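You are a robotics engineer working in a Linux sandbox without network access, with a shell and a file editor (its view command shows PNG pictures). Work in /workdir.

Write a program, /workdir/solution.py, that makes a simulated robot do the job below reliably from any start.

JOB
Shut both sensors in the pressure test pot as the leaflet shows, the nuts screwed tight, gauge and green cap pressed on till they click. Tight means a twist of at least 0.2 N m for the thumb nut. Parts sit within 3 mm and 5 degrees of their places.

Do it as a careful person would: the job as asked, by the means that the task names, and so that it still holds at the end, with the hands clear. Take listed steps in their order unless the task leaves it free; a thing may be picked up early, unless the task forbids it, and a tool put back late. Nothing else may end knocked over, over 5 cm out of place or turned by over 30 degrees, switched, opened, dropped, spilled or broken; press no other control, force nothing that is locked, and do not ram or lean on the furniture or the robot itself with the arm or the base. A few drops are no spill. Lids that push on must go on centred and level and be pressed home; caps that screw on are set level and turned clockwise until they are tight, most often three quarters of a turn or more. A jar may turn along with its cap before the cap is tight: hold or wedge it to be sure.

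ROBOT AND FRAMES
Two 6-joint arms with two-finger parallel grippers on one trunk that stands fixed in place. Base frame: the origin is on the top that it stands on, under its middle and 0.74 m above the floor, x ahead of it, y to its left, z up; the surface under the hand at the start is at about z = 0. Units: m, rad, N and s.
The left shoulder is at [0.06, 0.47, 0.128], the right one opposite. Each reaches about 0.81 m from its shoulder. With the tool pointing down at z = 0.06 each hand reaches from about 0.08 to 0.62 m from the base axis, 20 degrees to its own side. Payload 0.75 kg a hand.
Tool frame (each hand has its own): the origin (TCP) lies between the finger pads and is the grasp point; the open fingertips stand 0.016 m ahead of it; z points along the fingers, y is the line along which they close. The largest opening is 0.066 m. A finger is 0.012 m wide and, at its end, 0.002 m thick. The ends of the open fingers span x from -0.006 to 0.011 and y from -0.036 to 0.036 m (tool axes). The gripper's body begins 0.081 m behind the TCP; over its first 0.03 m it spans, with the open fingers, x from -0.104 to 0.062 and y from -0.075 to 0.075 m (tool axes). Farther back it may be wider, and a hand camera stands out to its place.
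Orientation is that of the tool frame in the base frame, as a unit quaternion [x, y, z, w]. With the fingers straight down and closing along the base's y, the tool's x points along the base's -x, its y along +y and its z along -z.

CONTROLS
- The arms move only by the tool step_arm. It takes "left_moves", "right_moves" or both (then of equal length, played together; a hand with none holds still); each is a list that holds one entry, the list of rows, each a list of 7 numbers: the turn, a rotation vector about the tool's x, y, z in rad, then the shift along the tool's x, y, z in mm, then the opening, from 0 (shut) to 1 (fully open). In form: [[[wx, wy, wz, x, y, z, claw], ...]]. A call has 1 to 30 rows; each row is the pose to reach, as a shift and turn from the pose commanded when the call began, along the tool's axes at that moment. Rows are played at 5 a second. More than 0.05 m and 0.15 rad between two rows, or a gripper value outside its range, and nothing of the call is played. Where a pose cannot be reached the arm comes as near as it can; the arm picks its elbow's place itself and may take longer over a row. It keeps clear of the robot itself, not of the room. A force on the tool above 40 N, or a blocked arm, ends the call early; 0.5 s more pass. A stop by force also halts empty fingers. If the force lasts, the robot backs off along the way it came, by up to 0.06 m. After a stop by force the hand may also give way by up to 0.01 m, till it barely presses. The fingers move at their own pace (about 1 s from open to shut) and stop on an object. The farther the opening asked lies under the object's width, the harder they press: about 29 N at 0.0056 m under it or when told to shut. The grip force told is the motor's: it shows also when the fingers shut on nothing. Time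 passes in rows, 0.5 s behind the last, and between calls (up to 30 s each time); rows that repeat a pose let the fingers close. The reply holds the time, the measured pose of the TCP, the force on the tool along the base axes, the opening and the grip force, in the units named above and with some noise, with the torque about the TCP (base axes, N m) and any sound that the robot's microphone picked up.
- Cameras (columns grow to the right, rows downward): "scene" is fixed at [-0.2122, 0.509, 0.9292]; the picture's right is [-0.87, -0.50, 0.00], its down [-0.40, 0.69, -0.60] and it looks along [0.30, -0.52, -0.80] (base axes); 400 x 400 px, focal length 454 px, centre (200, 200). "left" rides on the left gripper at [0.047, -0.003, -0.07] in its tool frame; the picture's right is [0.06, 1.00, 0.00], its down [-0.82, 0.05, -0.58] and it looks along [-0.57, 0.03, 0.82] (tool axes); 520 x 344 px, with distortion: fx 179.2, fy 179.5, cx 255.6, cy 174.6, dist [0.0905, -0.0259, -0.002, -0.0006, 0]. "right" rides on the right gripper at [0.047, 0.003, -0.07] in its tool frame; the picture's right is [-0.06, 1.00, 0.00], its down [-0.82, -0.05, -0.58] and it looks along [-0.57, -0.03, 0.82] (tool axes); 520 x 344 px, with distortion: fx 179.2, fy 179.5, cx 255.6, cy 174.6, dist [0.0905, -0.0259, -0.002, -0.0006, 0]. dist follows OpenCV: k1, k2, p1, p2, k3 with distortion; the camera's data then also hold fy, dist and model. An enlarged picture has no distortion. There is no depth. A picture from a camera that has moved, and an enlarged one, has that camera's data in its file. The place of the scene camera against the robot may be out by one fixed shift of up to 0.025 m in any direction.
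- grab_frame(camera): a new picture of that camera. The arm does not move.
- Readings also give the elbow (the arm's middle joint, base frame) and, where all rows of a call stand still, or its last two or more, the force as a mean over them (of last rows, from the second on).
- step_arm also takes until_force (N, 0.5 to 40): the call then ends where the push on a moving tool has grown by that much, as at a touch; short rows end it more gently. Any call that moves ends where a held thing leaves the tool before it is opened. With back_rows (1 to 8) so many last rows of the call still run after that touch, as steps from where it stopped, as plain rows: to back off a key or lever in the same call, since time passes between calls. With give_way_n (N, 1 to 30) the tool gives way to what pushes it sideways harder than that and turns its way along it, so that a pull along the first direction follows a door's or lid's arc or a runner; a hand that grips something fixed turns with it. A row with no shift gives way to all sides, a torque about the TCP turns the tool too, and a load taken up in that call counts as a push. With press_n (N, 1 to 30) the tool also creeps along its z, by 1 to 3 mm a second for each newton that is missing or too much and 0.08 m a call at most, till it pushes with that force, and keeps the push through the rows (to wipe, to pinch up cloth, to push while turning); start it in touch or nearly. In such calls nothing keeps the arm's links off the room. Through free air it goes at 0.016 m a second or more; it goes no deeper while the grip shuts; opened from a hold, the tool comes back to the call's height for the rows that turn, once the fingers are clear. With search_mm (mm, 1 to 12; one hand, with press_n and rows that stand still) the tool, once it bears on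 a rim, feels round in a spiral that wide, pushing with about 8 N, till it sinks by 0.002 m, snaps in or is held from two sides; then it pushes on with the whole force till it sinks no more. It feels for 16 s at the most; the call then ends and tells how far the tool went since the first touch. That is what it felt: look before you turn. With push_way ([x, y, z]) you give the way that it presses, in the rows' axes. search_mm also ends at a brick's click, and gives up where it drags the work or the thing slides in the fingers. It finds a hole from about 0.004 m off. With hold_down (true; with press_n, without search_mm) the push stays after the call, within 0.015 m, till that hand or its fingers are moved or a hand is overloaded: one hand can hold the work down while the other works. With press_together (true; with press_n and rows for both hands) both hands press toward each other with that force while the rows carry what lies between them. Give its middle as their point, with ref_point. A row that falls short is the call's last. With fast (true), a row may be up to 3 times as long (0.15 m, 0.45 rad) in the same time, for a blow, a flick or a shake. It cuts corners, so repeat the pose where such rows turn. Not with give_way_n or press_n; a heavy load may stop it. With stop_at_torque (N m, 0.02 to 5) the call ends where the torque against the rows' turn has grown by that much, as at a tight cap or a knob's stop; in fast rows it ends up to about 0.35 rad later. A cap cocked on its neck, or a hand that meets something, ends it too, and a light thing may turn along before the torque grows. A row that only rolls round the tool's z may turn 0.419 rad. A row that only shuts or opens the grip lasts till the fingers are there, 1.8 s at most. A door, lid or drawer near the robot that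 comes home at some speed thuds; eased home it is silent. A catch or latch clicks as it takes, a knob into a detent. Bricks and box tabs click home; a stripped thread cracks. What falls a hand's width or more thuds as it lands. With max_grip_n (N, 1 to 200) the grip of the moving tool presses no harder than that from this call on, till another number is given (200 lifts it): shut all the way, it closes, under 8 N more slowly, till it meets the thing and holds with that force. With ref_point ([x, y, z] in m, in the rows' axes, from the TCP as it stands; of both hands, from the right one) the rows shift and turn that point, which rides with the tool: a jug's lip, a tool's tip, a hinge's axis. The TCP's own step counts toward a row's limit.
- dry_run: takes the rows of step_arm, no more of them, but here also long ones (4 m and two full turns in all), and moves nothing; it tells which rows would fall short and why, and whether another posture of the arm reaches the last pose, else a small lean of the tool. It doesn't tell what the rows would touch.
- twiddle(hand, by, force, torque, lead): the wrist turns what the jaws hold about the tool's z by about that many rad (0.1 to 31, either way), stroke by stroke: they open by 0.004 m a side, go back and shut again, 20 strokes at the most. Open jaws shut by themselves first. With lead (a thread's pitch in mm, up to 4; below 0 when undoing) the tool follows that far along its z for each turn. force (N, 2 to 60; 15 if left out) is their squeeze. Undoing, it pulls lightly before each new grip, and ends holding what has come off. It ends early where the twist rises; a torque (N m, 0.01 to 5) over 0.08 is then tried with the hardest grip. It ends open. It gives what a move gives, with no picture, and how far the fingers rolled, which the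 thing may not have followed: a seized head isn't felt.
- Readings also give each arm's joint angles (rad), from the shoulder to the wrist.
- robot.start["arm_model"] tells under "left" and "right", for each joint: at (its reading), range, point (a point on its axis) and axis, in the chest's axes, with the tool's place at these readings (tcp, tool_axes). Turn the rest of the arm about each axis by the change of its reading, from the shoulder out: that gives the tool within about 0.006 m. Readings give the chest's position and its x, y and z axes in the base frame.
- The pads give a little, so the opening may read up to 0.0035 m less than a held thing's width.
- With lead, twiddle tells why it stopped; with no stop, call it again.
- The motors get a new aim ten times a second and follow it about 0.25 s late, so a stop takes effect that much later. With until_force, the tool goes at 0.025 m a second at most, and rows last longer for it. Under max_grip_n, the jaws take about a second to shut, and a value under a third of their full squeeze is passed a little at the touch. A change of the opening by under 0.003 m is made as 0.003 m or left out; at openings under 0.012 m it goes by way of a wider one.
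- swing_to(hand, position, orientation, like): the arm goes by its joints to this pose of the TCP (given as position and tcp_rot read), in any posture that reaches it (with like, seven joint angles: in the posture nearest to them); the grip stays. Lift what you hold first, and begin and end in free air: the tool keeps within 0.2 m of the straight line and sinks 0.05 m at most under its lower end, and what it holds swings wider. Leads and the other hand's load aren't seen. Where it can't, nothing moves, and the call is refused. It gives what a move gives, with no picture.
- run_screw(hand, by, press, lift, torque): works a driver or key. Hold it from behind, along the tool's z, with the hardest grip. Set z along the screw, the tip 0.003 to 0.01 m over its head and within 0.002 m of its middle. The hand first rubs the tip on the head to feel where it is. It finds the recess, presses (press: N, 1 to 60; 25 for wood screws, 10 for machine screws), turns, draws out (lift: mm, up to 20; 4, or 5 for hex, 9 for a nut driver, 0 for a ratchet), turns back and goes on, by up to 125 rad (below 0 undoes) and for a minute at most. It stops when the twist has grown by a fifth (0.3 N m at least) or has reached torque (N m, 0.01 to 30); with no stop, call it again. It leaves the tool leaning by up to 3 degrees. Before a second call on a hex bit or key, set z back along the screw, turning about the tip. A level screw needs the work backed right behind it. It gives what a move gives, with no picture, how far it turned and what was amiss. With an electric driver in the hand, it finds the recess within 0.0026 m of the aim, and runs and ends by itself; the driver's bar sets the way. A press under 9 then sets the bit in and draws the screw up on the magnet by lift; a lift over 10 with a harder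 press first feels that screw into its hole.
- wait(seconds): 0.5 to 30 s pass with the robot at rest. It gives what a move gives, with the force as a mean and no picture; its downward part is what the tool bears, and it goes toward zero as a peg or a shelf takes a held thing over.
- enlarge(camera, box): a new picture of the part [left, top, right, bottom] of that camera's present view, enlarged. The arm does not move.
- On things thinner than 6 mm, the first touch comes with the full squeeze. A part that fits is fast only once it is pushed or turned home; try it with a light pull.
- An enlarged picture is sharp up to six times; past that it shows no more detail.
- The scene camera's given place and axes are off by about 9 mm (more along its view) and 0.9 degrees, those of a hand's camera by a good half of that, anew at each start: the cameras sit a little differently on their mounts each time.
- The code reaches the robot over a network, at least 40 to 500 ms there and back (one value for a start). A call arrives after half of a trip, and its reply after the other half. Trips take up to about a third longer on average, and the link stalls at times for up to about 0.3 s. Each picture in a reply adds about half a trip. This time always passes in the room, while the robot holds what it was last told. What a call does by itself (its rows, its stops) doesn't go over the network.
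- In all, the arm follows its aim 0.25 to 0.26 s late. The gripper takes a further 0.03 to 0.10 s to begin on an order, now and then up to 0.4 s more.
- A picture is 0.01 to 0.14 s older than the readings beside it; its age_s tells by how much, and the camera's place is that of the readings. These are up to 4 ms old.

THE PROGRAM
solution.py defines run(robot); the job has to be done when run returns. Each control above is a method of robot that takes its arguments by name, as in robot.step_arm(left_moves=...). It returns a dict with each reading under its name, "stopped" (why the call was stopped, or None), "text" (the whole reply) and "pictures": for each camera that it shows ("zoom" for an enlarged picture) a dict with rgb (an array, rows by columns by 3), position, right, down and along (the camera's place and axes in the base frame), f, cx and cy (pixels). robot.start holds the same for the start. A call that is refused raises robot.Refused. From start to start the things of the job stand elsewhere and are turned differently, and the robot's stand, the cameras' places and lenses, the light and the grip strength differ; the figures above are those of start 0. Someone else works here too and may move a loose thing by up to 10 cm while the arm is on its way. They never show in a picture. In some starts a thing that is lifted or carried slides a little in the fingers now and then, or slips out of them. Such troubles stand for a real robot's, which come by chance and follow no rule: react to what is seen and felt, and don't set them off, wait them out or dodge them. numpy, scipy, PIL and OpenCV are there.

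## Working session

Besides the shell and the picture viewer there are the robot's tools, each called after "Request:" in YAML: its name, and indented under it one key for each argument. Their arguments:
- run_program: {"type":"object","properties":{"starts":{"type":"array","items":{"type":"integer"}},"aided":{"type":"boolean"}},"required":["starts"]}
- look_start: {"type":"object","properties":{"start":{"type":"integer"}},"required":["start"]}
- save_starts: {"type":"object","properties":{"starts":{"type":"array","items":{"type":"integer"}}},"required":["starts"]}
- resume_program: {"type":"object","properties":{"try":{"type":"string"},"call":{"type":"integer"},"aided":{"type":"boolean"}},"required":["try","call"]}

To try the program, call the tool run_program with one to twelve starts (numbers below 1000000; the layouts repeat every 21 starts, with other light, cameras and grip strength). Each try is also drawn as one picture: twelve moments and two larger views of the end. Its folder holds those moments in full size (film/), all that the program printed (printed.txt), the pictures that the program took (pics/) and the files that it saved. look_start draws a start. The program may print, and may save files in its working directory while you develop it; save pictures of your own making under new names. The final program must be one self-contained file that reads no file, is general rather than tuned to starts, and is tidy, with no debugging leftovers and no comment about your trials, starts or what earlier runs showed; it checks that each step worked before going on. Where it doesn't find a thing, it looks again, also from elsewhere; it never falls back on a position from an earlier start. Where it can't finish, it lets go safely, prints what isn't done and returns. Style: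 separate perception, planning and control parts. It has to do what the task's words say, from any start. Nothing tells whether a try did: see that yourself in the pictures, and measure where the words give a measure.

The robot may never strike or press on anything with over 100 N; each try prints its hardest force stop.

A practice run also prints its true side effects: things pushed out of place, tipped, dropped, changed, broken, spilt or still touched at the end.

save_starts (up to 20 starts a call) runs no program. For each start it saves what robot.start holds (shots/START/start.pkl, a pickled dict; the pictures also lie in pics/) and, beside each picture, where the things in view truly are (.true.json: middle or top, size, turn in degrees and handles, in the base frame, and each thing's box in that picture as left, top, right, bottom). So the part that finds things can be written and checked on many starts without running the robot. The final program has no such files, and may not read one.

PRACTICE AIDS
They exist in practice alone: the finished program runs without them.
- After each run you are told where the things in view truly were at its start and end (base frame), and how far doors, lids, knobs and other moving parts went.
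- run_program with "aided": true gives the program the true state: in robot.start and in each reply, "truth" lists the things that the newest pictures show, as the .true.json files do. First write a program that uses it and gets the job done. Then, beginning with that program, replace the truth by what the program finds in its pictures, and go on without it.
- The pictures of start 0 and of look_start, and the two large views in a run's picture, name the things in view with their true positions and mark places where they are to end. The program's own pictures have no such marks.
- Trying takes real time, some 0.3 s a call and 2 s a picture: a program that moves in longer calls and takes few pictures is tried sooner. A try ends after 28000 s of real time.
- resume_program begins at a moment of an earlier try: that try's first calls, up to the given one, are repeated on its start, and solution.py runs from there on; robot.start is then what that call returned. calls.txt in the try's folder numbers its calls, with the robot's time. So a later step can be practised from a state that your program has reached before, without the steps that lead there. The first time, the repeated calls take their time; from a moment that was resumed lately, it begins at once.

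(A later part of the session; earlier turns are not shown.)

```bash
cd /workdir && cat src/a_geometry.py src/b_parts.py
```

```text
import functools
import itertools

import cv2
import numpy as np
from scipy.spatial.transform import Rotation

# ======================================================================
# Geometry. Lengths are in mm, poses are 4 x 4 matrices.
# ======================================================================

DEG = np.pi / 180
UP = np.array([0.0, 0.0, 1.0])


def pose(position=(0, 0, 0), rotation=None):
    T = np.eye(4)
    T[:3, 3] = position
    if rotation is not None:
        T[:3, :3] = rotation
    return T


def shift(x=0.0, y=0.0, z=0.0):
    return pose((x, y, z))


def turn(x=0.0, y=0.0, z=0.0):
    """The pose that only turns, by this rotation vector."""
    return pose(rotation=cv2.Rodrigues(np.array([x, y, z], float))[0])


def inverse(T):
    return pose(-T[:3, :3].T @ T[:3, 3], T[:3, :3].T)


def apply(T, points):
    return np.asarray(points, float) @ T[:3, :3].T + T[:3, 3]


def step_pose(step):
    """The pose for a step [rotation vector, shift]."""
    return shift(*step[3:]) @ turn(*step[:3])


def step_of(T):
    return np.r_[Rotation.from_matrix(T[:3, :3]).as_rotvec(), T[:3, 3]]


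def adjoint(T):
    """Carries a small step from the frame T to the frame that T is given in."""
    R, p = T[:3, :3], T[:3, 3]
    return np.block([[R, np.zeros((3, 3))], [np.cross(p, R.T).T, R]])


def unit(v):
    v = np.asarray(v, float)
    return v / np.maximum(np.linalg.norm(v, axis=-1, keepdims=True), 1e-12)


def length(v):
    return float(np.linalg.norm(v))


def wrap(angle, period=2 * np.pi):
    return (angle + period / 2) % period - period / 2


def bearing(v):
    return float(np.arctan2(v[1], v[0]))


def compass(angle):
    return np.array([np.cos(angle), np.sin(angle), 0.0])


def tilt_of(T):
    return float(np.arccos(np.clip(T[2, 2], -1, 1)))


class Round:
    """An upright cylinder, cone or tube. `skin` and `top` name how its faces look."""

    def __init__(self, skin, radius, z0, z1, at=(0, 0), top_radius=None, bore=0.0, top=None):
        self.skin, self.top = skin, top or skin
        self.r0, self.r1 = radius, radius if top_radius is None else top_radius
        self.z0, self.z1, self.bore = z0, z1, bore
        self.at = np.array([at[0], at[1], 0.0])
        self.slope = (self.r1 - self.r0) / (z1 - z0)
        self.aside = bool(self.at.any())

    def hit(self, eye, rays):
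        """How far along each ray the solid is met, and whether on its top."""
        o = eye - self.at
        dx, dy, dz = rays.T
        cap_z, cap_r = (self.z1, self.r1) if o[2] > self.z1 else (self.z0, self.r0)
        t = (cap_z - o[2]) / dz
        rho = np.hypot(o[0] + t * dx, o[1] + t * dy)
        cap = np.where((t > 0) & (rho <= cap_r) & (rho >= self.bore), t, np.inf)
        best = cap
        walls = [(self.r0 + self.slope * (o[2] - self.z0), self.slope, -1)]
        if self.bore:
            walls.append((self.bore, 0.0, 1))
        for r, k, side in walls:
            a = dx * dx + dy * dy - (k * dz) ** 2
            b = o[0] * dx + o[1] * dy - k * r * dz
            disc = b * b - a * (o[0] ** 2 + o[1] ** 2 - r * r)
            t = (-b + side * np.sqrt(np.maximum(disc, 0))) / a
            z = o[2] + t * dz
            met = (disc > 0) & (t > 0) & (z >= self.z0) & (z <= self.z1)
            best = np.minimum(best, np.where(met, t, np.inf))
        return best, (best == cap) & (o[2] > self.z1)

    def edges(self, eye, spacing):
        """Points and tangents on the rims and on the outline seen from `eye`."""
        points, tangents = [], []
        rims = [(self.r0, self.z0), (self.r1, self.z1)] if self.z1 - self.z0 > 0.1 else [(self.r1, self.z1)]
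        if self.bore:
            rims += [(self.bore, z) for _, z in rims]
        for r, z in rims:
            a = np.linspace(0, 2 * np.pi, max(10, int(2 * np.pi * r / spacing)), endpoint=False)
            points.append(np.c_[r * np.cos(a), r * np.sin(a), np.full(len(a), z)])
            tangents.append(np.c_[-np.sin(a), np.cos(a), np.zeros(len(a))])
        o = eye - self.at
        cosine = (self.r0 + self.slope * (o[2] - self.z0)) / max(np.hypot(o[0], o[1]), 1e-9)
        count = int(round((self.z1 - self.z0) / spacing))
        if abs(cosine) < 1 and count:
            s = (np.arange(count)[:, None] + 0.5) / count
            for side in (-1, 1):
                out = compass(bearing(o) + side * np.arccos(cosine))
                foot, head = out * self.r0 + UP * self.z0, out * self.r1 + UP * self.z1
                points.append(foot + s * (head - foot))
                tangents.append(np.tile(unit(head - foot), (count, 1)))
        return np.vstack(points) + self.at, np.vstack(tangents)

    def distance(self, points):
        """How far the points are from the solid, about; below zero inside."""
        p = points - self.at
        rho = np.hypot(p[..., 0], p[..., 1])
        radial = rho - max(self.r0, self.r1)
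        if self.bore:
            radial = np.maximum(radial, self.bore - rho)
        axial = np.maximum(self.z0 - p[..., 2], p[..., 2] - self.z1)
        return np.hypot(np.maximum(radial, 0), np.maximum(axial, 0)) + np.minimum(np.maximum(radial, axial), 0)


class Prism:
    """The convex solid between two flat faces, whose corners are given in the same order."""

    aside = True

    def __init__(self, skin, first, second, top=None):
        self.skin, self.top = skin, top or skin
        self.corners = np.array([first, second], float)
        low, high = self.corners
        ends = [np.cross(face[1] - face[0], face[2] - face[1]) for face in (low, high)]
        normals = unit(np.vstack([np.cross(np.roll(low, -1, axis=0) - low, high - low), *ends]))
        anchors = np.vstack([low, low[0], high[0]])
        self.normals = normals * np.sign(((anchors - self.corners.mean(axis=(0, 1))) * normals).sum(axis=1))[:, None]
        self.offsets = (self.normals * anchors).sum(axis=1)

    def hit(self, eye, rays):
        along = rays @ self.normals.T
        t = (self.offsets - self.normals @ eye) / along
        entries = np.where(along < 0, t, -np.inf)
        near, far = entries.max(axis=1), np.where(along < 0, np.inf, t).min(axis=1)
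        return np.where((near < far) & (near > 0), near, np.inf), near == entries[:, -1]

    def edges(self, eye, spacing):
        low, high = self.corners
        starts = np.vstack([low, high, low])
        spans = np.vstack([np.roll(low, -1, axis=0), np.roll(high, -1, axis=0), high]) - starts
        counts = np.round(np.linalg.norm(spans, axis=1) / spacing).astype(int)
        which = np.repeat(np.arange(len(starts)), counts)
        share = np.concatenate([(np.arange(n) + 0.5) / max(n, 1) for n in counts])
        return starts[which] + share[:, None] * spans[which], unit(spans)[which]

    def distance(self, points):
        beyond = points @ self.normals.T - self.offsets
        if len(self.normals) > 6:
            return beyond.max(axis=-1)
        return np.linalg.norm(np.maximum(beyond, 0), axis=-1) + np.minimum(beyond.max(axis=-1), 0)


def block(skin, x, y, z, top=None, top_x=None, top_y=None):
    """A box along the axes, which may taper to `top_x` and `top_y`."""
    faces = [[(xs[i], ys[j], height) for i, j in ((0, 0), (1, 0), (1, 1), (0, 1))]
             for xs, ys, height in ((x, y, z[0]), (top_x or x, top_y or y, z[1]))]
    return Prism(skin, *faces, top)


def slab(skin, width, thickness, height, rounding, inset=0.0):
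    """An upright plate with rounded corners."""
    radius = rounding - inset
    profile = [(np.sign(np.cos(corner)) * (width / 2 - rounding) + radius * np.cos(corner + more),
                np.sign(np.sin(corner)) * (height / 2 - rounding) + radius * np.sin(corner + more) + height / 2)
               for corner in np.radians([45, 135, 225, 315]) for more in np.radians([-45, -22.5, 0, 22.5, 45])]
    return Prism(skin, *[[(x, y, z) for x, z in profile] for y in (-thickness / 2, thickness / 2)])


class Shape:
    """A rigid body made of solids."""

    def __init__(self, *solids):
        self.solids = solids
        self.points = np.vstack([solid.edges(np.array([1e4, 0, 0]), 8.0)[0] for solid in solids])
        self.low, self.high = self.points.min(axis=0), self.points.max(axis=0)
        self.middle = (self.low + self.high) / 2
        self.radius = np.linalg.norm(self.points - self.middle, axis=1).max() + 1

    def distance(self, points):
        return np.min([solid.distance(points) for solid in self.solids], axis=0)


def gap_between(A, a, B, b, limit):
    """The distance between two placed shapes, or `limit` if it is more."""
    T = inverse(B) @ A
    if length(apply(T, a.middle) - b.middle) > a.radius + b.radius + limit:
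        return limit
    for T, first, second in ((T, a, b), (inverse(T), b, a)):
        points = apply(T, first.points)
        points = points[np.all((points > second.low - abs(limit)) & (points < second.high + abs(limit)), axis=1)]
        if len(points):
            limit = min(limit, second.distance(points).min())
    return limit


@functools.lru_cache(None)
def bar(radius, span):
    return Shape(Round('robot', radius, 0, span))


def link(start, end, radius):
    """Pose and shape of a round bar between two points."""
    span = np.subtract(end, start)
    side = unit(np.cross(span, (0.36, 0.48, 0.8)))
    return pose(start, np.c_[side, np.cross(unit(span), side), unit(span)]), bar(radius, round(length(span)))


class Chain:
    """The kinematics of one arm."""

    JOINTS = [0, 1, 3, 4, 5, 6]

    def __init__(self, model, chest):
        self.home = np.array(model['at'])[self.JOINTS]
        self.limits = np.array(model['range'])[self.JOINTS]
        self.pivots = apply(chest, np.array(model['point'])[self.JOINTS] * 1000)
        self.axes = unit(np.array(model['axis'])[self.JOINTS]) @ chest[:3, :3].T
        axes = Rotation.from_matrix(np.array(model['tool_axes']).T).as_matrix()
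        self.tool = chest @ pose(np.array(model['tcp']) * 1000, axes)
        self.shoulder, self.elbow, self.wrist = self.pivots[[1, 2, 4]]
        self.handed = np.sign(self.axes[5] @ self.tool[:3, 2])

    def rolled(self, q, roll):
        """The posture with the wrist turned this far about the tool's z from its middle."""
        return np.r_[q[:5], self.handed * roll]

    def forward(self, q):
        """The tool's pose, its Jacobian in the tool's frame, and the joints' places."""
        R, p = np.eye(3), np.zeros(3)
        axes, pivots = np.zeros((6, 3)), np.zeros((6, 3))
        for i in range(6):
            axes[i], pivots[i] = R @ self.axes[i], R @ self.pivots[i] + p
            R = R @ cv2.Rodrigues(self.axes[i] * (q[i] - self.home[i]))[0]
            p = pivots[i] - R @ self.pivots[i]
        T = pose(p, R) @ self.tool
        R = T[:3, :3]
        return T, np.vstack([(axes @ R).T, (np.cross(axes, T[:3, 3] - pivots) @ R).T]), pivots

    def refine(self, T, q):
        """The joint angles near q that put the tool at T, or None."""
        q = np.array(q, float)
        for _ in range(12):
            reached, J, _ = self.forward(q)
            miss = step_of(inverse(reached) @ T)
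            if length(miss[:3]) < 1e-5 and length(miss[3:]) < 3e-3:
                return q
            change = np.linalg.lstsq(J, miss, rcond=None)[0]
            q += change * min(1.0, 0.6 / np.abs(change).max())
        return None

    def solve(self, T):
        """The joint angles, elbow up, that put the tool at T, or None."""
        upper, fore = length(self.elbow - self.shoulder), length(self.wrist - self.elbow)

        def posture(wrist):
            out = wrist - self.shoulder
            span = length(out)
            lift = np.arccos(np.clip((upper ** 2 + span ** 2 - fore ** 2) / (2 * upper * span), -1, 1))
            bend = np.arccos(np.clip((upper ** 2 + fore ** 2 - span ** 2) / (2 * upper * fore), -1, 1))
            return np.array([bearing(out), -np.arcsin(out[2] / span) - lift, -bend])

        wrist = apply(T @ inverse(self.tool), self.wrist)
        if length(wrist - self.shoulder) > upper + fore - 2:
            return None
        change = posture(wrist) - posture(self.wrist)
        q = self.home.copy()
        q[:3] += wrap(change[0]) * np.sign(self.axes[0, 2]), change[1], change[2]
        for joint in (4, 5):
            reached, J, _ = self.forward(q)
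            axis, which = reached[:3, :3] @ J[:3, joint], 2 if joint == 4 else 0
            now, wanted = (v - axis * (v @ axis) for v in (reached[:3, which], T[:3, which]))
            q[joint] += np.arctan2(np.cross(now, wanted) @ axis, now @ wanted)
        q = self.refine(T, q)
        return None if q is None else wrap(q)

    def margin(self, q):
        """How far the nearest joint is from its limit."""
        return float(np.minimum(q - self.limits[:, 0], self.limits[:, 1] - q).min())


# ======================================================================
# The parts and the robot: their sizes and looks.
# ======================================================================

HANDS = ('left', 'right')
OPEN = 66.0
FINGERTIP = np.array([3.5, 0.0, 14.56])

# How a face stands out: by its lightness, its red against green and its blue against green (all as
# logarithms), and how much a step in lightness of either sign counts as well.
SKINS = {
    'ground': (0, 0, 0, 0), 'robot': (-1, 0, 0, 0), 'black': (-1, 0, 0, 0), 'hole': (-1, 0, 0, 0),
    'white': (1, 0, 0, 0), 'red': (0, 1, 0, 0), 'green': (0, -1, -0.5, 0), 'blue': (0, -0.7, 0.7, 0),
    'yellow': (0, 0, -1, 0), 'yellow top': (1, 0, -1, 0), 'brass': (0, 0.3, -1, 0), 'wood': (0, 1, -0.5, 0),
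    'steel': (0, 0, 1.5, 0.6), 'steel top': (0, 0, 1.5, 0.6), 'glass': (0, -3, 1, 0.2),
    'paper': (0, 0, 1.5, 0.2),
}
SKIN_NUMBER = {skin: number for number, skin in enumerate(SKINS)}
SKIN_WEIGHTS = np.array(list(SKINS.values()), float)

RODS = [62 * compass(angle * DEG) for angle in (90, 210, 330)]
ROD_TOP = 130.0
INLET = np.array([0.0, -91.1, 0.0])
INLET_TOP = 35.2
SLOT = 10.05
LID_TOP = 13.2

SHAPES = {
    'base': Shape(
        Round('steel', 74, 1, 13.3), Round('steel', 74, 13.3, 14, top_radius=73.3, top='steel top'),
        Round('steel', 44.5, 14, 24), Round('steel', 44.5, 24, 26, top_radius=42.5, top='steel top'),
        block('steel', (-13.5, 13.5), (-103.7, -70), (0, 14.1), top='steel top'),
        Round('brass', 6.5, 14.1, 24.1, INLET), Round('brass', 3.7, 24.1, INLET_TOP - 0.7, INLET),
        Round('brass', 3.7, INLET_TOP - 0.7, INLET_TOP, INLET, top_radius=3),
        *[Round('steel', 3, 14, ROD_TOP - 3, rod) for rod in RODS],
        *[Round('steel', 2.5, ROD_TOP - 3, ROD_TOP, rod, top_radius=2) for rod in RODS]),
    'lower seal': Shape(Round('black', 52.5, 0, 6, bore=45.5)),
    'upper seal': Shape(Round('red', 54, 5.7, 8, bore=45.4), Round('red', 54, 0, 5.7, bore=50.5)),
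    'cradle': Shape(
        block('yellow', (-37, 37), (-21, 21), (0, 5)),
        *[block('yellow', (-37, 37), y, (5, 20), top='yellow top') for y in ((-21, -16.5), (-3.6, 3.6), (16.5, 21))],
        *[block('yellow', x, (-21, 21), (5, 20), top='yellow top') for x in ((-37, -34.6), (34.6, 37))]),
    'sensor': Shape(slab('black', 68, 9.9, 30.5, 9), slab('black', 68, 11.7, 30.5, 9, 0.9),
                    Round('steel', 5.5, 30.5, 34.5), Round('steel', 4.35, 34.5, 55.5), Round('steel', 3.6, 55.5, 68)),
    'barrel': Shape(Round('glass', 50, 0, 90, bore=45.3)),
    'lid': Shape(
        Round('blue', 44.5, 0, 6), Round('blue', 72, 6, 12.2), Round('blue', 72, 12.2, 13.2, top_radius=71),
        Round('brass', 10.9, 13.2, 34.7), Round('brass', 10.9, 34.7, 35, top_radius=10.6),
        Round('hole', 4.3, 35, 35.02), *[Round('hole', 3.55, 13.2, 13.22, rod) for rod in RODS]),
    'nut': Shape(Round('brass', 7.5, 0, 5), Round('brass', 12.37, 5, 14), Round('brass', 12.37, 14, 15, top_radius=11.3)),
    'gauge': Shape(Round('brass', 4, 0, 12), Round('brass', 7.6, 12, 20),
                   Round('black', 24.9, 20.5, 42.3), Round('black', 24.9, 42.3, 43, top_radius=24.2),
                   Round('white', 22.85, 43, 43.02)),
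    'cap': Shape(Round('green', 6.7, 0, 13), Round('green', 6.7, 13, 14, top_radius=5.9)),
    'holder': Shape(block('wood', (-75, 75), (-34, 34), (0, 16))),
    'leaflet': Shape(block('paper', (-210, 210), (-97, 97), (0, 265), top_y=(34, 42))),
}

MAST = [(np.eye(4), Shape(Round('robot', 52, 0, 62), Round('robot', 35, 62, 106))),
        link((-3, 0, 100), (-195, 0, 710), 23)]
ARM_FOOT = Shape(Round('robot', 113, 0, 91))


def across(side, opening, inner, outer):
    return tuple(sorted((side * (opening / 2 + inner), side * (opening / 2 + outer))))


def finger(side, opening, spare=0.0):
    """One finger in the tool's frame; `spare` makes it that much stouter."""
    return block('robot', (-23.3 - spare, 20 + spare), across(side, opening, 6 - spare, 28.8 + spare),
                 (-45, 14.56 + spare), top_x=(-1.46 - spare, 8.54 + spare),
                 top_y=across(side, opening, -0.1 - spare, 1.56 + spare))


@functools.lru_cache(None)
def gripper(opening):
    """The fingers, and the rest of the hand with its cameras, for an opening in whole mm."""
    return Shape(finger(1, opening, 0.4), finger(-1, opening, 0.4)), Shape(
        *[block('robot', (-25, 27), across(side, opening, 4, 30), (-73, -40)) for side in (1, -1)],
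        *[block('robot', rail, (-75, 75), (-82, -73)) for rail in ((-19, -9), (9, 19))],
        block('robot', (-19, 19), (-76, 76), (-93, -81)),
        block('robot', (-25, 25), (-76, 76), (-102, -92)),
        block('robot', (-41, -19), (-13, 13), (-135, -84.5)),
        block('robot', (-110, -45), (-26, 26), (-145, -99)),
        block('robot', (19, 45), (-7, 7), (-97, -83)),
        block('robot', (44, 62), (-11.5, 11.5), (-97, -72.5)),
        Round('robot', 42, -225, -102))


def kind_of(name):
    return name.rstrip(' 123')


def other_than(hand):
    return HANDS[1 - HANDS.index(hand)]
```

```bash
cd /workdir && cat src/c_perception.py
```

```text
# ======================================================================
# Perception: one joint estimate of the parts' poses and of the arms' and
# cameras' own errors, corrected by fitting outlines to pictures.
# ======================================================================

def spread(rotation, position):
    """Six standard deviations from degrees and mm, each given as one number or three."""
    return np.r_[np.ones(3) * rotation * DEG, np.ones(3) * position]


def read_pose(reading, hand):
    return pose(np.array(reading[hand + '_position']) * 1000,
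                Rotation.from_quat(reading[hand + '_tcp_rot']).as_matrix())


def picture_pose(picture):
    axes = np.c_[picture['right'], picture['down'], picture['along']]
    return pose(np.array(picture['position']) * 1000, Rotation.from_matrix(axes).as_matrix())


class Belief:
    """A Kalman filter over a tree of frames: hands, cameras and parts."""

    JOINT_DOUBT = np.r_[np.full(6, 3.0 * DEG), np.array([0.0, 0.5, 0.5, 0.3, 0.5, 0.0]) * DEG + 1e-6]
    SLACK = spread(0.1, 0.4)
    MOUNT_DOUBT = {'scene': spread(1.0, 15), 'left': spread(0.7, 6), 'right': spread(0.7, 6)}

    def __init__(self, start):
        self.mean, self.slots, self.parents, self.cov = {}, {}, {}, np.zeros((0, 0))
        self.chains, self.joints, self.mounts, self.openings = {}, {}, {}, {}
        self.parts, self.cache = {}, {}
        chest = pose(np.array(start['chest position']) * 1000,
                     Rotation.from_matrix(np.array(start['chest axes']).T).as_matrix())
        for hand in HANDS:
            self.chains[hand] = Chain(start['arm_model'][hand], chest)
            self.enter(hand + ' joints', np.zeros(12), self.JOINT_DOUBT)
            self.enter(hand, np.eye(4), self.SLACK)
            self.joints[hand] = self.chains[hand].home
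        self.sense(start)
        for camera, doubt in self.MOUNT_DOUBT.items():
            mount = picture_pose(start['pictures'][camera])
            if camera in HANDS:
                mount = inverse(self.chains[camera].forward(self.joints[camera])[0]) @ mount
            self.mounts[camera] = mount
            self.enter(camera + ' camera', mount, doubt, camera if camera in HANDS else None)

    def enter(self, name, mean, doubt, parent=None):
        """Sets a frame anew, independent of all else."""
        if name not in self.slots:
            self.slots[name] = slice(len(self.cov), len(self.cov) + len(doubt))
            self.cov = np.pad(self.cov, (0, len(doubt)))
        slot = self.slots[name]
        self.cov[slot, :] = self.cov[:, slot] = 0
        self.cov[slot, slot] = np.diag(doubt ** 2)
        self.mean[name], self.parents[name] = mean, parent

    def put(self, name, T, doubt, parent=None):
        self.enter(name, T, doubt, parent)
        self.parts[name] = SHAPES[kind_of(name)]

    def loosen(self, name, doubt):
        slot = self.slots[name]
        self.cov[slot, slot] += np.diag(doubt ** 2)

    def attach(self, name, parent):
        """From now on the part moves with another frame; it stays where it is."""
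        self.mean[name], rows = self.relative(parent, name)
        self.parents[name] = parent
        slot = self.slots[name]
        self.cov[slot, :] = rows @ self.cov
        self.cov[:, slot] = self.cov @ rows.T

    def sense(self, reading):
        """Takes in the arms' readings."""
        for hand in HANDS:
            q = np.array(reading[hand + '_joint angles'])[Chain.JOINTS]
            T, J, _ = self.chains[hand].forward(q)
            weights = np.r_[np.full(3, 1 / 6e-4), np.full(3, 1 / 0.04)]
            miss = step_of(inverse(T) @ read_pose(reading, hand))
            rows = np.vstack([J * weights[:, None], np.eye(6) / 4e-4])
            self.move_joints(hand, q + np.linalg.lstsq(rows, np.r_[miss * weights, np.zeros(6)], rcond=None)[0])
            self.openings[hand] = reading[hand + '_gripper_width'] * 1000

    def move_joints(self, hand, q):
        """What the arm's error had beyond its model fades as the arm moves on."""
        kept = np.exp(-length(q - self.joints[hand]) / 0.5)
        slot = self.slots[hand]
        self.joints[hand] = q
        self.mean[hand] = step_pose(kept * step_of(self.mean[hand]))
        self.cov[slot, :] *= kept
        self.cov[:, slot] *= kept
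        self.cov[slot, slot] += np.diag((1 - kept ** 2) * self.SLACK ** 2)

    def arm(self, hand, q):
        """The tool's true pose at the readings q, its Jacobian by the arm's errors, and the joints' places."""
        errors = self.mean[hand + ' joints']
        key = q.tobytes() + errors.tobytes()
        if self.cache.get(hand, (None,))[0] != key:
            T, J, _ = self.chains[hand].forward(q)
            levers = -T[2, :3] @ J[3:] / 400
            T, J, pivots = self.chains[hand].forward(q + errors[:6] + errors[6:] * levers)
            self.cache[hand] = key, (T, np.c_[J, J * levers], pivots)
        return self.cache[hand][1]

    def joints_for(self, hand, T, near=None):
        """The readings at which the tool is truly at T, or None."""
        chain = self.chains[hand]
        q = chain.solve(T) if near is None else near
        for _ in range(3):
            if q is not None:
                q = chain.refine(chain.forward(q)[0] @ inverse(self.tool_at(hand, q)) @ T, q)
        return q

    def tool_at(self, hand, q):
        return self.arm(hand, q)[0] @ self.mean[hand]

    def where(self, name):
        if name in HANDS:
            return self.tool_at(name, self.joints[name])
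        return np.eye(4) if name is None else self.where(self.parents[name]) @ self.mean[name]

    def jacobian(self, name):
        """How the frame steps, in its own axes, with each entry of the state."""
        J = np.zeros((6, len(self.cov)))
        if name is not None:
            if name in HANDS:
                J[:, self.slots[name + ' joints']] = self.arm(name, self.joints[name])[1]
            else:
                J = self.jacobian(self.parents[name])
            J = adjoint(inverse(self.mean[name])) @ J
            J[:, self.slots[name]] += np.eye(6)
        return J

    def between(self, base, name):
        return inverse(self.where(base)) @ self.where(name)

    def relative(self, base, name):
        T = self.between(base, name)
        return T, self.jacobian(name) - adjoint(inverse(T)) @ self.jacobian(base)

    def doubt(self, base, name):
        """The standard deviations of one frame against another."""
        J = self.relative(base, name)[1]
        return np.sqrt(np.diag(J @ self.cov @ J.T))

    def corrected(self, mean, change):
        self.mean = {name: value + change[self.slots[name]] if value.ndim == 1
                     else value @ step_pose(change[self.slots[name]]) for name, value in mean.items()}

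    def learn(self, J, miss, doubt):
        """Takes in that J times the state's error is `miss`, give or take `doubt`."""
        gain = self.cov @ J.T @ np.linalg.inv(J @ self.cov @ J.T + np.diag(doubt ** 2))
        self.corrected(self.mean, gain @ miss)
        self.cov -= gain @ J @ self.cov
        self.cov = (self.cov + self.cov.T) / 2

    def tie(self, camera, name, doubt):
        """Takes in that the part is within `doubt` of the line of sight on which it is believed to be."""
        T, J = self.relative(camera, name)
        across = np.linalg.svd((T[:3, :3].T @ T[:3, 3])[None])[2][1:]
        self.learn(across @ J[3:], np.zeros(2), np.full(2, doubt))

    def limbs(self, hand, q):
        """Poses and shapes of an arm, without its gripper."""
        pivots = self.arm(hand, q)[2]
        shoulder, elbow, wrist = pivots[[1, 2, 4]]
        return [link(shoulder * (1, 1, 0), shoulder + 35 * UP, 62), link(shoulder, elbow, 48), link(elbow, wrist, 36)]

    def arm_bodies(self, hand, q=None):
        q = self.joints[hand] if q is None else q
        return [(self.tool_at(hand, q), shape) for shape in gripper(round(self.openings[hand]))] + self.limbs(hand, q)

    def carried_by(self, frame):
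        return [name for name in self.parts if self.parents[name] == frame]

    def blockers(self):
        """Poses and shapes of all that may hide a part from a camera."""
        bodies = [(self.where(name), shape) for name, shape in self.parts.items()] + MAST
        return bodies + [body for hand in HANDS for body in self.arm_bodies(hand)]


class View:
    """An undistorted picture, made ready for finding edges."""

    def __init__(self, belief, camera, picture):
        self.camera, self.frame = camera, camera + ' camera'
        self.f, self.centre = picture['f'], np.array([picture['cx'], picture['cy']]) - 0.5
        self.size = np.array(picture['rgb'].shape[1::-1])
        self.colour = cv2.GaussianBlur(picture['rgb'].astype(np.float32), (0, 0), 0.7)
        logs = np.log(self.colour + 12)
        self.tone = np.dstack([logs.mean(axis=2), logs[..., 0] - logs[..., 1], logs[..., 2] - logs[..., 1]])
        if camera in HANDS:
            tool = picture_pose(picture) @ inverse(belief.mounts[camera])
            q = belief.chains[camera].refine(tool, belief.joints[camera])
            belief.move_joints(camera, belief.joints[camera] if q is None else q)
        self.joints, self.openings = dict(belief.joints), dict(belief.openings)

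    def flatten_shadows(self):
        """Leaves no edges within what is dark."""
        level = cv2.threshold((self.tone[..., 0] * 40).astype(np.uint8), 0, 1, cv2.THRESH_OTSU)[0] / 40
        self.tone[..., 0] = np.maximum(self.tone[..., 0], level - 0.1)

    def pixels(self, points):
        return points[..., :2] / np.maximum(points[..., 2:], 1e-3) * self.f + self.centre

    def rays(self, pixels):
        return np.c_[(pixels - self.centre) / self.f, np.ones(len(pixels))]

    def holds(self, pixels, border=3):
        return np.all((pixels > border) & (pixels < self.size - 1 - border), axis=-1)


def sample(image, pixels):
    pixels = pixels.astype(np.float32)
    return cv2.remap(image, pixels[..., 0], pixels[..., 1], cv2.INTER_LINEAR, borderMode=cv2.BORDER_REPLICATE)


def cast(bodies, camera, rays):
    """For each ray of the camera: the depth, the skin and the solid that it meets first."""
    depth, skin, met = np.full(len(rays), np.inf), np.zeros(len(rays), int), np.zeros(len(rays), np.int64)
    directions = unit(rays)
    for T, shape in bodies:
        A = inverse(T) @ camera
        eye, middle = A[:3, 3], A[:3, :3].T @ (shape.middle - A[:3, 3])
        ahead = np.maximum(directions @ middle, 0)
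        near = np.nonzero(middle @ middle - ahead ** 2 < shape.radius ** 2)[0]
        if not len(near):
            continue
        local = rays[near] @ A[:3, :3].T
        for solid in shape.solids:
            with np.errstate(divide='ignore', invalid='ignore'):
                t, on_top = solid.hit(eye, local)
            first = t < depth[near]
            which = near[first]
            depth[which], met[which] = t[first], id(solid)
            skin[which] = np.where(on_top[first], SKIN_NUMBER[solid.top], SKIN_NUMBER[solid.skin])
    return depth, skin, met


class Outline:
    """The points of a shape at which the view should show an edge, and the contrast due there."""

    SPACING = 6.0

    def __init__(self, view, camera, T, shape, bodies):
        self.view = view
        A = inverse(camera) @ T
        eye = inverse(A)[:3, 3]
        spacing = self.SPACING * max(length(eye - shape.middle), 60) / view.f
        edges = [solid.edges(eye, min(spacing, shape.radius / 4)) for solid in shape.solids]
        owners = np.concatenate([np.full(len(e[0]), id(solid), np.int64) for e, solid in zip(edges, shape.solids)])
        self.points, self.tangents = (np.vstack(column) for column in zip(*edges))
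        self.marks = np.concatenate([np.full(len(e[0]), solid.aside) for e, solid in zip(edges, shape.solids)])
        self.weights = np.zeros((len(self.points), 4))
        self.project(A)
        owners = owners[self.keep((self.local[:, 2] > 15) & view.holds(self.pixels))]
        count = len(owners)
        sides = np.vstack([self.pixels - 0.25 * self.normals, self.pixels + 0.25 * self.normals])
        depth, skin, met = (column.reshape(2, count) for column in cast(bodies, camera, view.rays(sides)))
        before, after = SKIN_WEIGHTS[skin]
        self.weights = np.c_[after[:, :3] - before[:, :3], np.maximum(before[:, 3], after[:, 3])]
        own = met == owners
        self.outward = own[0] * 1.0 - own[1]
        stepped = (skin[0] != skin[1]) | ((np.minimum(depth, 1e6).max(axis=0) > self.local[:, 2] + 8)
                                          & (self.weights[:, 3] > 0.5))
        kept = own.any(axis=0) & stepped & (depth.min(axis=0) > self.local[:, 2] - 3.2) & self.weights.any(axis=1)
        self.outward = self.outward[self.keep(kept)]

    def __len__(self):
        return len(self.points)

    def keep(self, which):
        for name in ('points', 'tangents', 'marks', 'weights', 'local', 'pixels', 'normals'):
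            setattr(self, name, getattr(self, name)[which])
        return which

    def project(self, A):
        """Sees the points with the shape at A in the camera's frame."""
        self.A, self.local = A, apply(A, self.points)
        self.pixels = self.view.pixels(self.local)
        along = unit(self.view.pixels(apply(A, self.points + 0.01 * self.tangents)) - self.pixels)
        self.normals = np.c_[-along[:, 1], along[:, 0]]

    def slopes(self, directions):
        """How far the pixels move along these directions with a step of the shape."""
        z = self.local[:, 2:]
        g = np.c_[directions, -(directions * self.local[:, :2]).sum(axis=1, keepdims=True) / z] * self.view.f / z
        g = g @ self.A[:3, :3]
        return np.c_[np.cross(self.points, g), g]

    def contrast(self, steps):
        return np.einsum('ntc,nc->nt', steps, self.weights[:, :3]) + np.abs(steps[..., 0]) * self.weights[:, 3:]

    def best_shift(self, cov, flows):
        """The likeliest mean shift in the picture that the covariance allows; each point flows its own way."""
        reach = 3.5 * np.sqrt(np.diag(cov)) + 1
        pitch = max(1.0, reach.max() / 20)
        shifts = np.stack(np.meshgrid(*[np.arange(-r, r + pitch, pitch) for r in reach]), axis=-1).reshape(-1, 2)
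        tone = cv2.GaussianBlur(self.view.tone, (0, 0), 0.7 * pitch)
        pixels, across = self.pixels[:, None] + shifts @ flows.transpose(0, 2, 1), 1.2 * pitch * self.normals[:, None]
        votes = np.clip(self.contrast(sample(tone, pixels + across) - sample(tone, pixels - across)), -0.1, 0.3)
        unlikely = np.einsum('ni,ij,nj->n', shifts, np.linalg.inv(cov + np.eye(2)), shifts)
        return shifts[np.argmax(votes.mean(axis=0) - 0.002 * unlikely)]

    def offsets(self, reach):
        """How far along its normal each point has its edge, and that edge's contrast if it has one."""
        t = np.arange(-np.ceil(reach) - 1.5, np.ceil(reach) + 1.6, 0.5)
        line = self.pixels[:, None] + t[:, None] * self.normals[:, None]
        along = (self.normals[:, ::-1] * (1, -1))[:, None]
        tone, colour = (sum(sample(image, line + k * along) for k in (-1, 0, 1)) / 3
                        for image in (self.view.tone, self.view.colour))
        t, rows = t[2:-2], np.arange(len(self))
        contrast = self.contrast(tone[:, 4:] - tone[:, :-4])
        slope = np.linalg.norm(colour[:, 3:-1] - colour[:, 1:-3], axis=2)
        rough = np.argmax(contrast * np.exp(-0.5 * (t / reach) ** 2), axis=1)
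        peak = np.clip(np.argmax(slope * (np.abs(np.arange(len(t)) - rough[:, None]) <= 2), axis=1), 1, len(t) - 2)
        a, b, c = (slope[rows, peak + k] for k in (-1, 0, 1))
        offsets = t[peak] + 0.25 * np.clip((a - c) / np.minimum(a - 2 * b + c, -1e-6), -2, 2)
        return offsets, contrast[rows, rough] * ((contrast[rows, rough] > 0.06) & (b > 1.5) & (b >= a) & (b >= c))


class Fit:
    """Fits a shape to a view, searching as far as it may be off unless it is known to be `near`.

    The belief changes only with accept()."""

    FLOOR = np.diag(spread(0.08, 0.08) ** 2)

    def __init__(self, belief, view, name, shape=None, near=False, start=np.zeros(6)):
        self.belief, self.view, self.name, self.near = belief, view, name, near
        self.shape = shape or belief.parts[name]
        self.share, self.marked, self.count, self.surprise, self.strength = 0.0, 0.0, 0, 0.0, 0.0
        self.mean = belief.mean
        J = belief.relative(view.frame, name)[1]
        self.prior = J @ belief.cov @ J.T + np.diag(spread(1e-3, 1e-3) ** 2)
        self.gain = belief.cov @ J.T @ np.linalg.inv(self.prior)
        self.take(start)
        self.run()
        belief.mean = self.mean

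    def or_better(self):
        """The strongest of this fit and of those that begin at the corners of its doubt."""
        sizes, axes = np.linalg.eigh(self.prior[3:, 3:])
        corners = {tuple(np.where(sizes > 1, signs, 0)) for signs in itertools.product((-1.2, 1.2), repeat=3)}
        gain = self.prior[:, 3:] @ axes / np.sqrt(sizes)
        fits = [Fit(self.belief, self.view, self.name, self.shape, start=gain @ corner) for corner in sorted(corners)]
        return max([self] + fits, key=lambda fit: fit.strength * (fit.count >= 12) - 0.001 * fit.surprise)

    def trace(self):
        belief = self.belief
        T = belief.where(self.name)
        bodies = belief.blockers() if self.name in belief.parts else [(T, self.shape)]
        return Outline(self.view, belief.where(self.view.frame), T, self.shape, bodies)

    def take(self, step):
        self.step = step
        self.belief.corrected(self.mean, self.gain @ step)
        return self.belief.between(self.view.frame, self.name)

    def run(self):
        outline = self.trace()
        if len(outline) < 8:
            return
        flows = np.stack([outline.slopes(np.tile(axis, (len(outline), 1))) for axis in np.eye(2)], axis=1)
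        flow = flows.mean(axis=0)
        cov, rest = flow @ self.prior @ flow.T, self.prior
        if np.trace(cov) > 1.5 and not self.near:
            gain = self.prior @ flow.T @ np.linalg.inv(cov + np.eye(2) * max(0.5, np.trace(cov) / 400))
            self.take(self.step + gain @ outline.best_shift(cov, flows @ gain))
            rest = self.prior - gain @ flow @ self.prior
            outline = self.trace()
        if len(outline) < 8:
            return
        G = outline.slopes(outline.normals)
        reach = np.clip(2.5 * np.sqrt(np.einsum('ni,ij,nj->n', G, rest, G).mean()), 3, 4 if self.near else 16)
        while reach > 2:
            outline.project(self.take(self.improve(outline, reach)))
            reach *= 0.65
        outline = self.trace()
        self.count = len(outline)
        if self.count < 8:
            return
        for _ in range(2):
            outline.project(self.take(self.improve(outline, 2.0)))
        self.outline = outline
        self.share = float(np.mean(self.agreeing))
        self.marked = (self.agreeing & outline.marks).sum() / max(outline.marks.sum(), 12)
        self.surprise = float(self.softened()[0] @ np.linalg.solve(self.prior, self.softened()[0]))

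    def improve(self, outline, reach):
        """One robust least-squares step. The seventh unknown is how much larger than life edges look."""
        offsets, contrast = outline.offsets(reach)
        found = contrast > 0
        G = np.c_[outline.slopes(outline.normals), outline.outward]
        target = offsets + G[:, :6] @ self.step
        swell = np.hypot(0.15, 0.08 * self.view.f / outline.local[:, 2].mean())
        prior = np.pad(np.linalg.inv(self.prior), (0, 1))
        x, scale = np.r_[self.step, 0.0], reach / 2.5
        for _ in range(6):
            weights = found / (1 + ((target - G @ x) / scale) ** 2) ** 2 / (0.75 * scale) ** 2
            H, b = G.T @ (G * weights[:, None]), G.T @ (weights * target)
            H[6, 6] += 1 / swell ** 2
            x = np.linalg.solve(H + prior, b)
        self.information = H[:6, :6] - np.outer(H[:6, 6], H[6, :6]) / H[6, 6]
        self.pull = b[:6] - H[:6, 6] * b[6] / H[6, 6]
        self.agreeing = found & (np.abs(target - G @ x) < max(0.8, 3 * swell))
        self.strength = float(np.mean(np.minimum(contrast, 0.4) * self.agreeing))
        return x[:6]

    def softened(self):
        """The step and its covariance, allowing for a model that is not quite exact."""
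        soften = np.linalg.inv(np.eye(6) + self.information @ self.FLOOR)
        cov = np.linalg.inv(np.linalg.inv(self.prior) + soften @ self.information)
        return cov @ soften @ self.pull, cov

    def accept(self):
        step, cov = self.softened()
        self.take(step)
        belief = self.belief
        belief.cov -= self.gain @ (self.prior - cov) @ self.gain.T
        belief.cov = (belief.cov + belief.cov.T) / 2


class Eyes:
    """Takes pictures and keeps the belief true to them."""

    SHARES = {'base': 0.4, 'gauge': 0.35, 'holder': 0.4, 'sensor': 0.4, 'leaflet': 0.4, 'nut': 0.45, 'cap': 0.45}

    def __init__(self, robot, belief):
        self.robot, self.belief = robot, belief
        self.lenses = robot.start['pictures']
        self.denied = set()

    def box(self, camera, points):
        """The part of the camera's picture that shows these points."""
        lens = self.lenses[camera]
        size = np.array(lens['rgb'].shape[1::-1], float)
        local = apply(inverse(self.belief.where(camera + ' camera')), points)
        xy = local[:, :2] / np.maximum(local[:, 2:], 10)
        k1, k2 = lens.get('dist', (0, 0))[:2]
        r2 = np.minimum((xy ** 2).sum(axis=1, keepdims=True), 2.0)
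        pixels = np.clip(xy * (1 + k1 * r2 + k2 * r2 ** 2) * lens['f'] + (lens['cx'], lens['cy']), 0, size)
        low, high = pixels.min(axis=0), pixels.max(axis=0)
        half = size / 2 * np.clip(((high - low + 16) / size).max(), 1 / 5, 1)
        middle = np.clip((low + high) / 2, half, size - half)
        return np.round(np.r_[middle - half, middle + half]).astype(int).tolist()

    def view(self, camera, points=None):
        """A picture of these points, or of all that the camera sees."""
        box = [0, 0, *self.lenses[camera]['rgb'].shape[1::-1]] if points is None else self.box(camera, points)
        return View(self.belief, camera, self.robot.enlarge(camera=camera, box=box)['pictures']['zoom'])

    def good(self, fit):
        return fit.count >= 12 and fit.share >= self.SHARES.get(kind_of(fit.name), 0.55) and fit.surprise < 30

    def confirm(self, view, name, near=False, thorough=False):
        """Whether the view shows the part where it is believed to be; if so, that is learnt from."""
        fit = Fit(self.belief, view, name, near=near)
        if thorough and fit.count >= 12:
            fit = fit.or_better()
        if self.good(fit):
            fit.accept()
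            self.denied.discard(name)
        elif fit.count >= 25 and fit.share < 0.15:
            self.denied.add(name)
        return self.good(fit)

    def follow(self, view, name, doubt):
        """As confirm, but the part may have moved by `doubt`."""
        if self.confirm(view, name):
            return True
        cov = self.belief.cov.copy()
        self.belief.loosen(name, doubt)
        if self.confirm(view, name, thorough=True):
            return True
        self.belief.cov = cov
        return False

    def look(self, camera, *names):
        """Takes a picture of these parts and tells which parts it shows."""
        belief = self.belief
        view = self.view(camera, np.vstack([apply(belief.where(name), belief.parts[name].points) for name in names]))
        seen = set()
        for name in sorted(belief.parts, key=lambda name: name not in names):
            if name not in names:
                found = name != 'leaflet' and self.confirm(view, name)
            else:
                found = self.follow(view, name, spread(5, 4) if belief.parents[name] else spread((0, 0, 6), (6, 6, 0)))
            if found:
                seen.add(name)
        return seen

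    def measure_fingers(self, hand):
        """Learns how the camera sits on the hand from where it sees the fingers."""
        opening = self.belief.openings[hand]
        shape = Shape(finger(1, opening), finger(-1, opening))
        view = self.view(hand, apply(self.belief.where(hand), shape.points[shape.points[:, 2] > -20]))
        view.flatten_shadows()
        for _ in range(2):
            fit = Fit(self.belief, view, hand, shape).or_better()
            if fit.share > 0.5:
                fit.accept()
```

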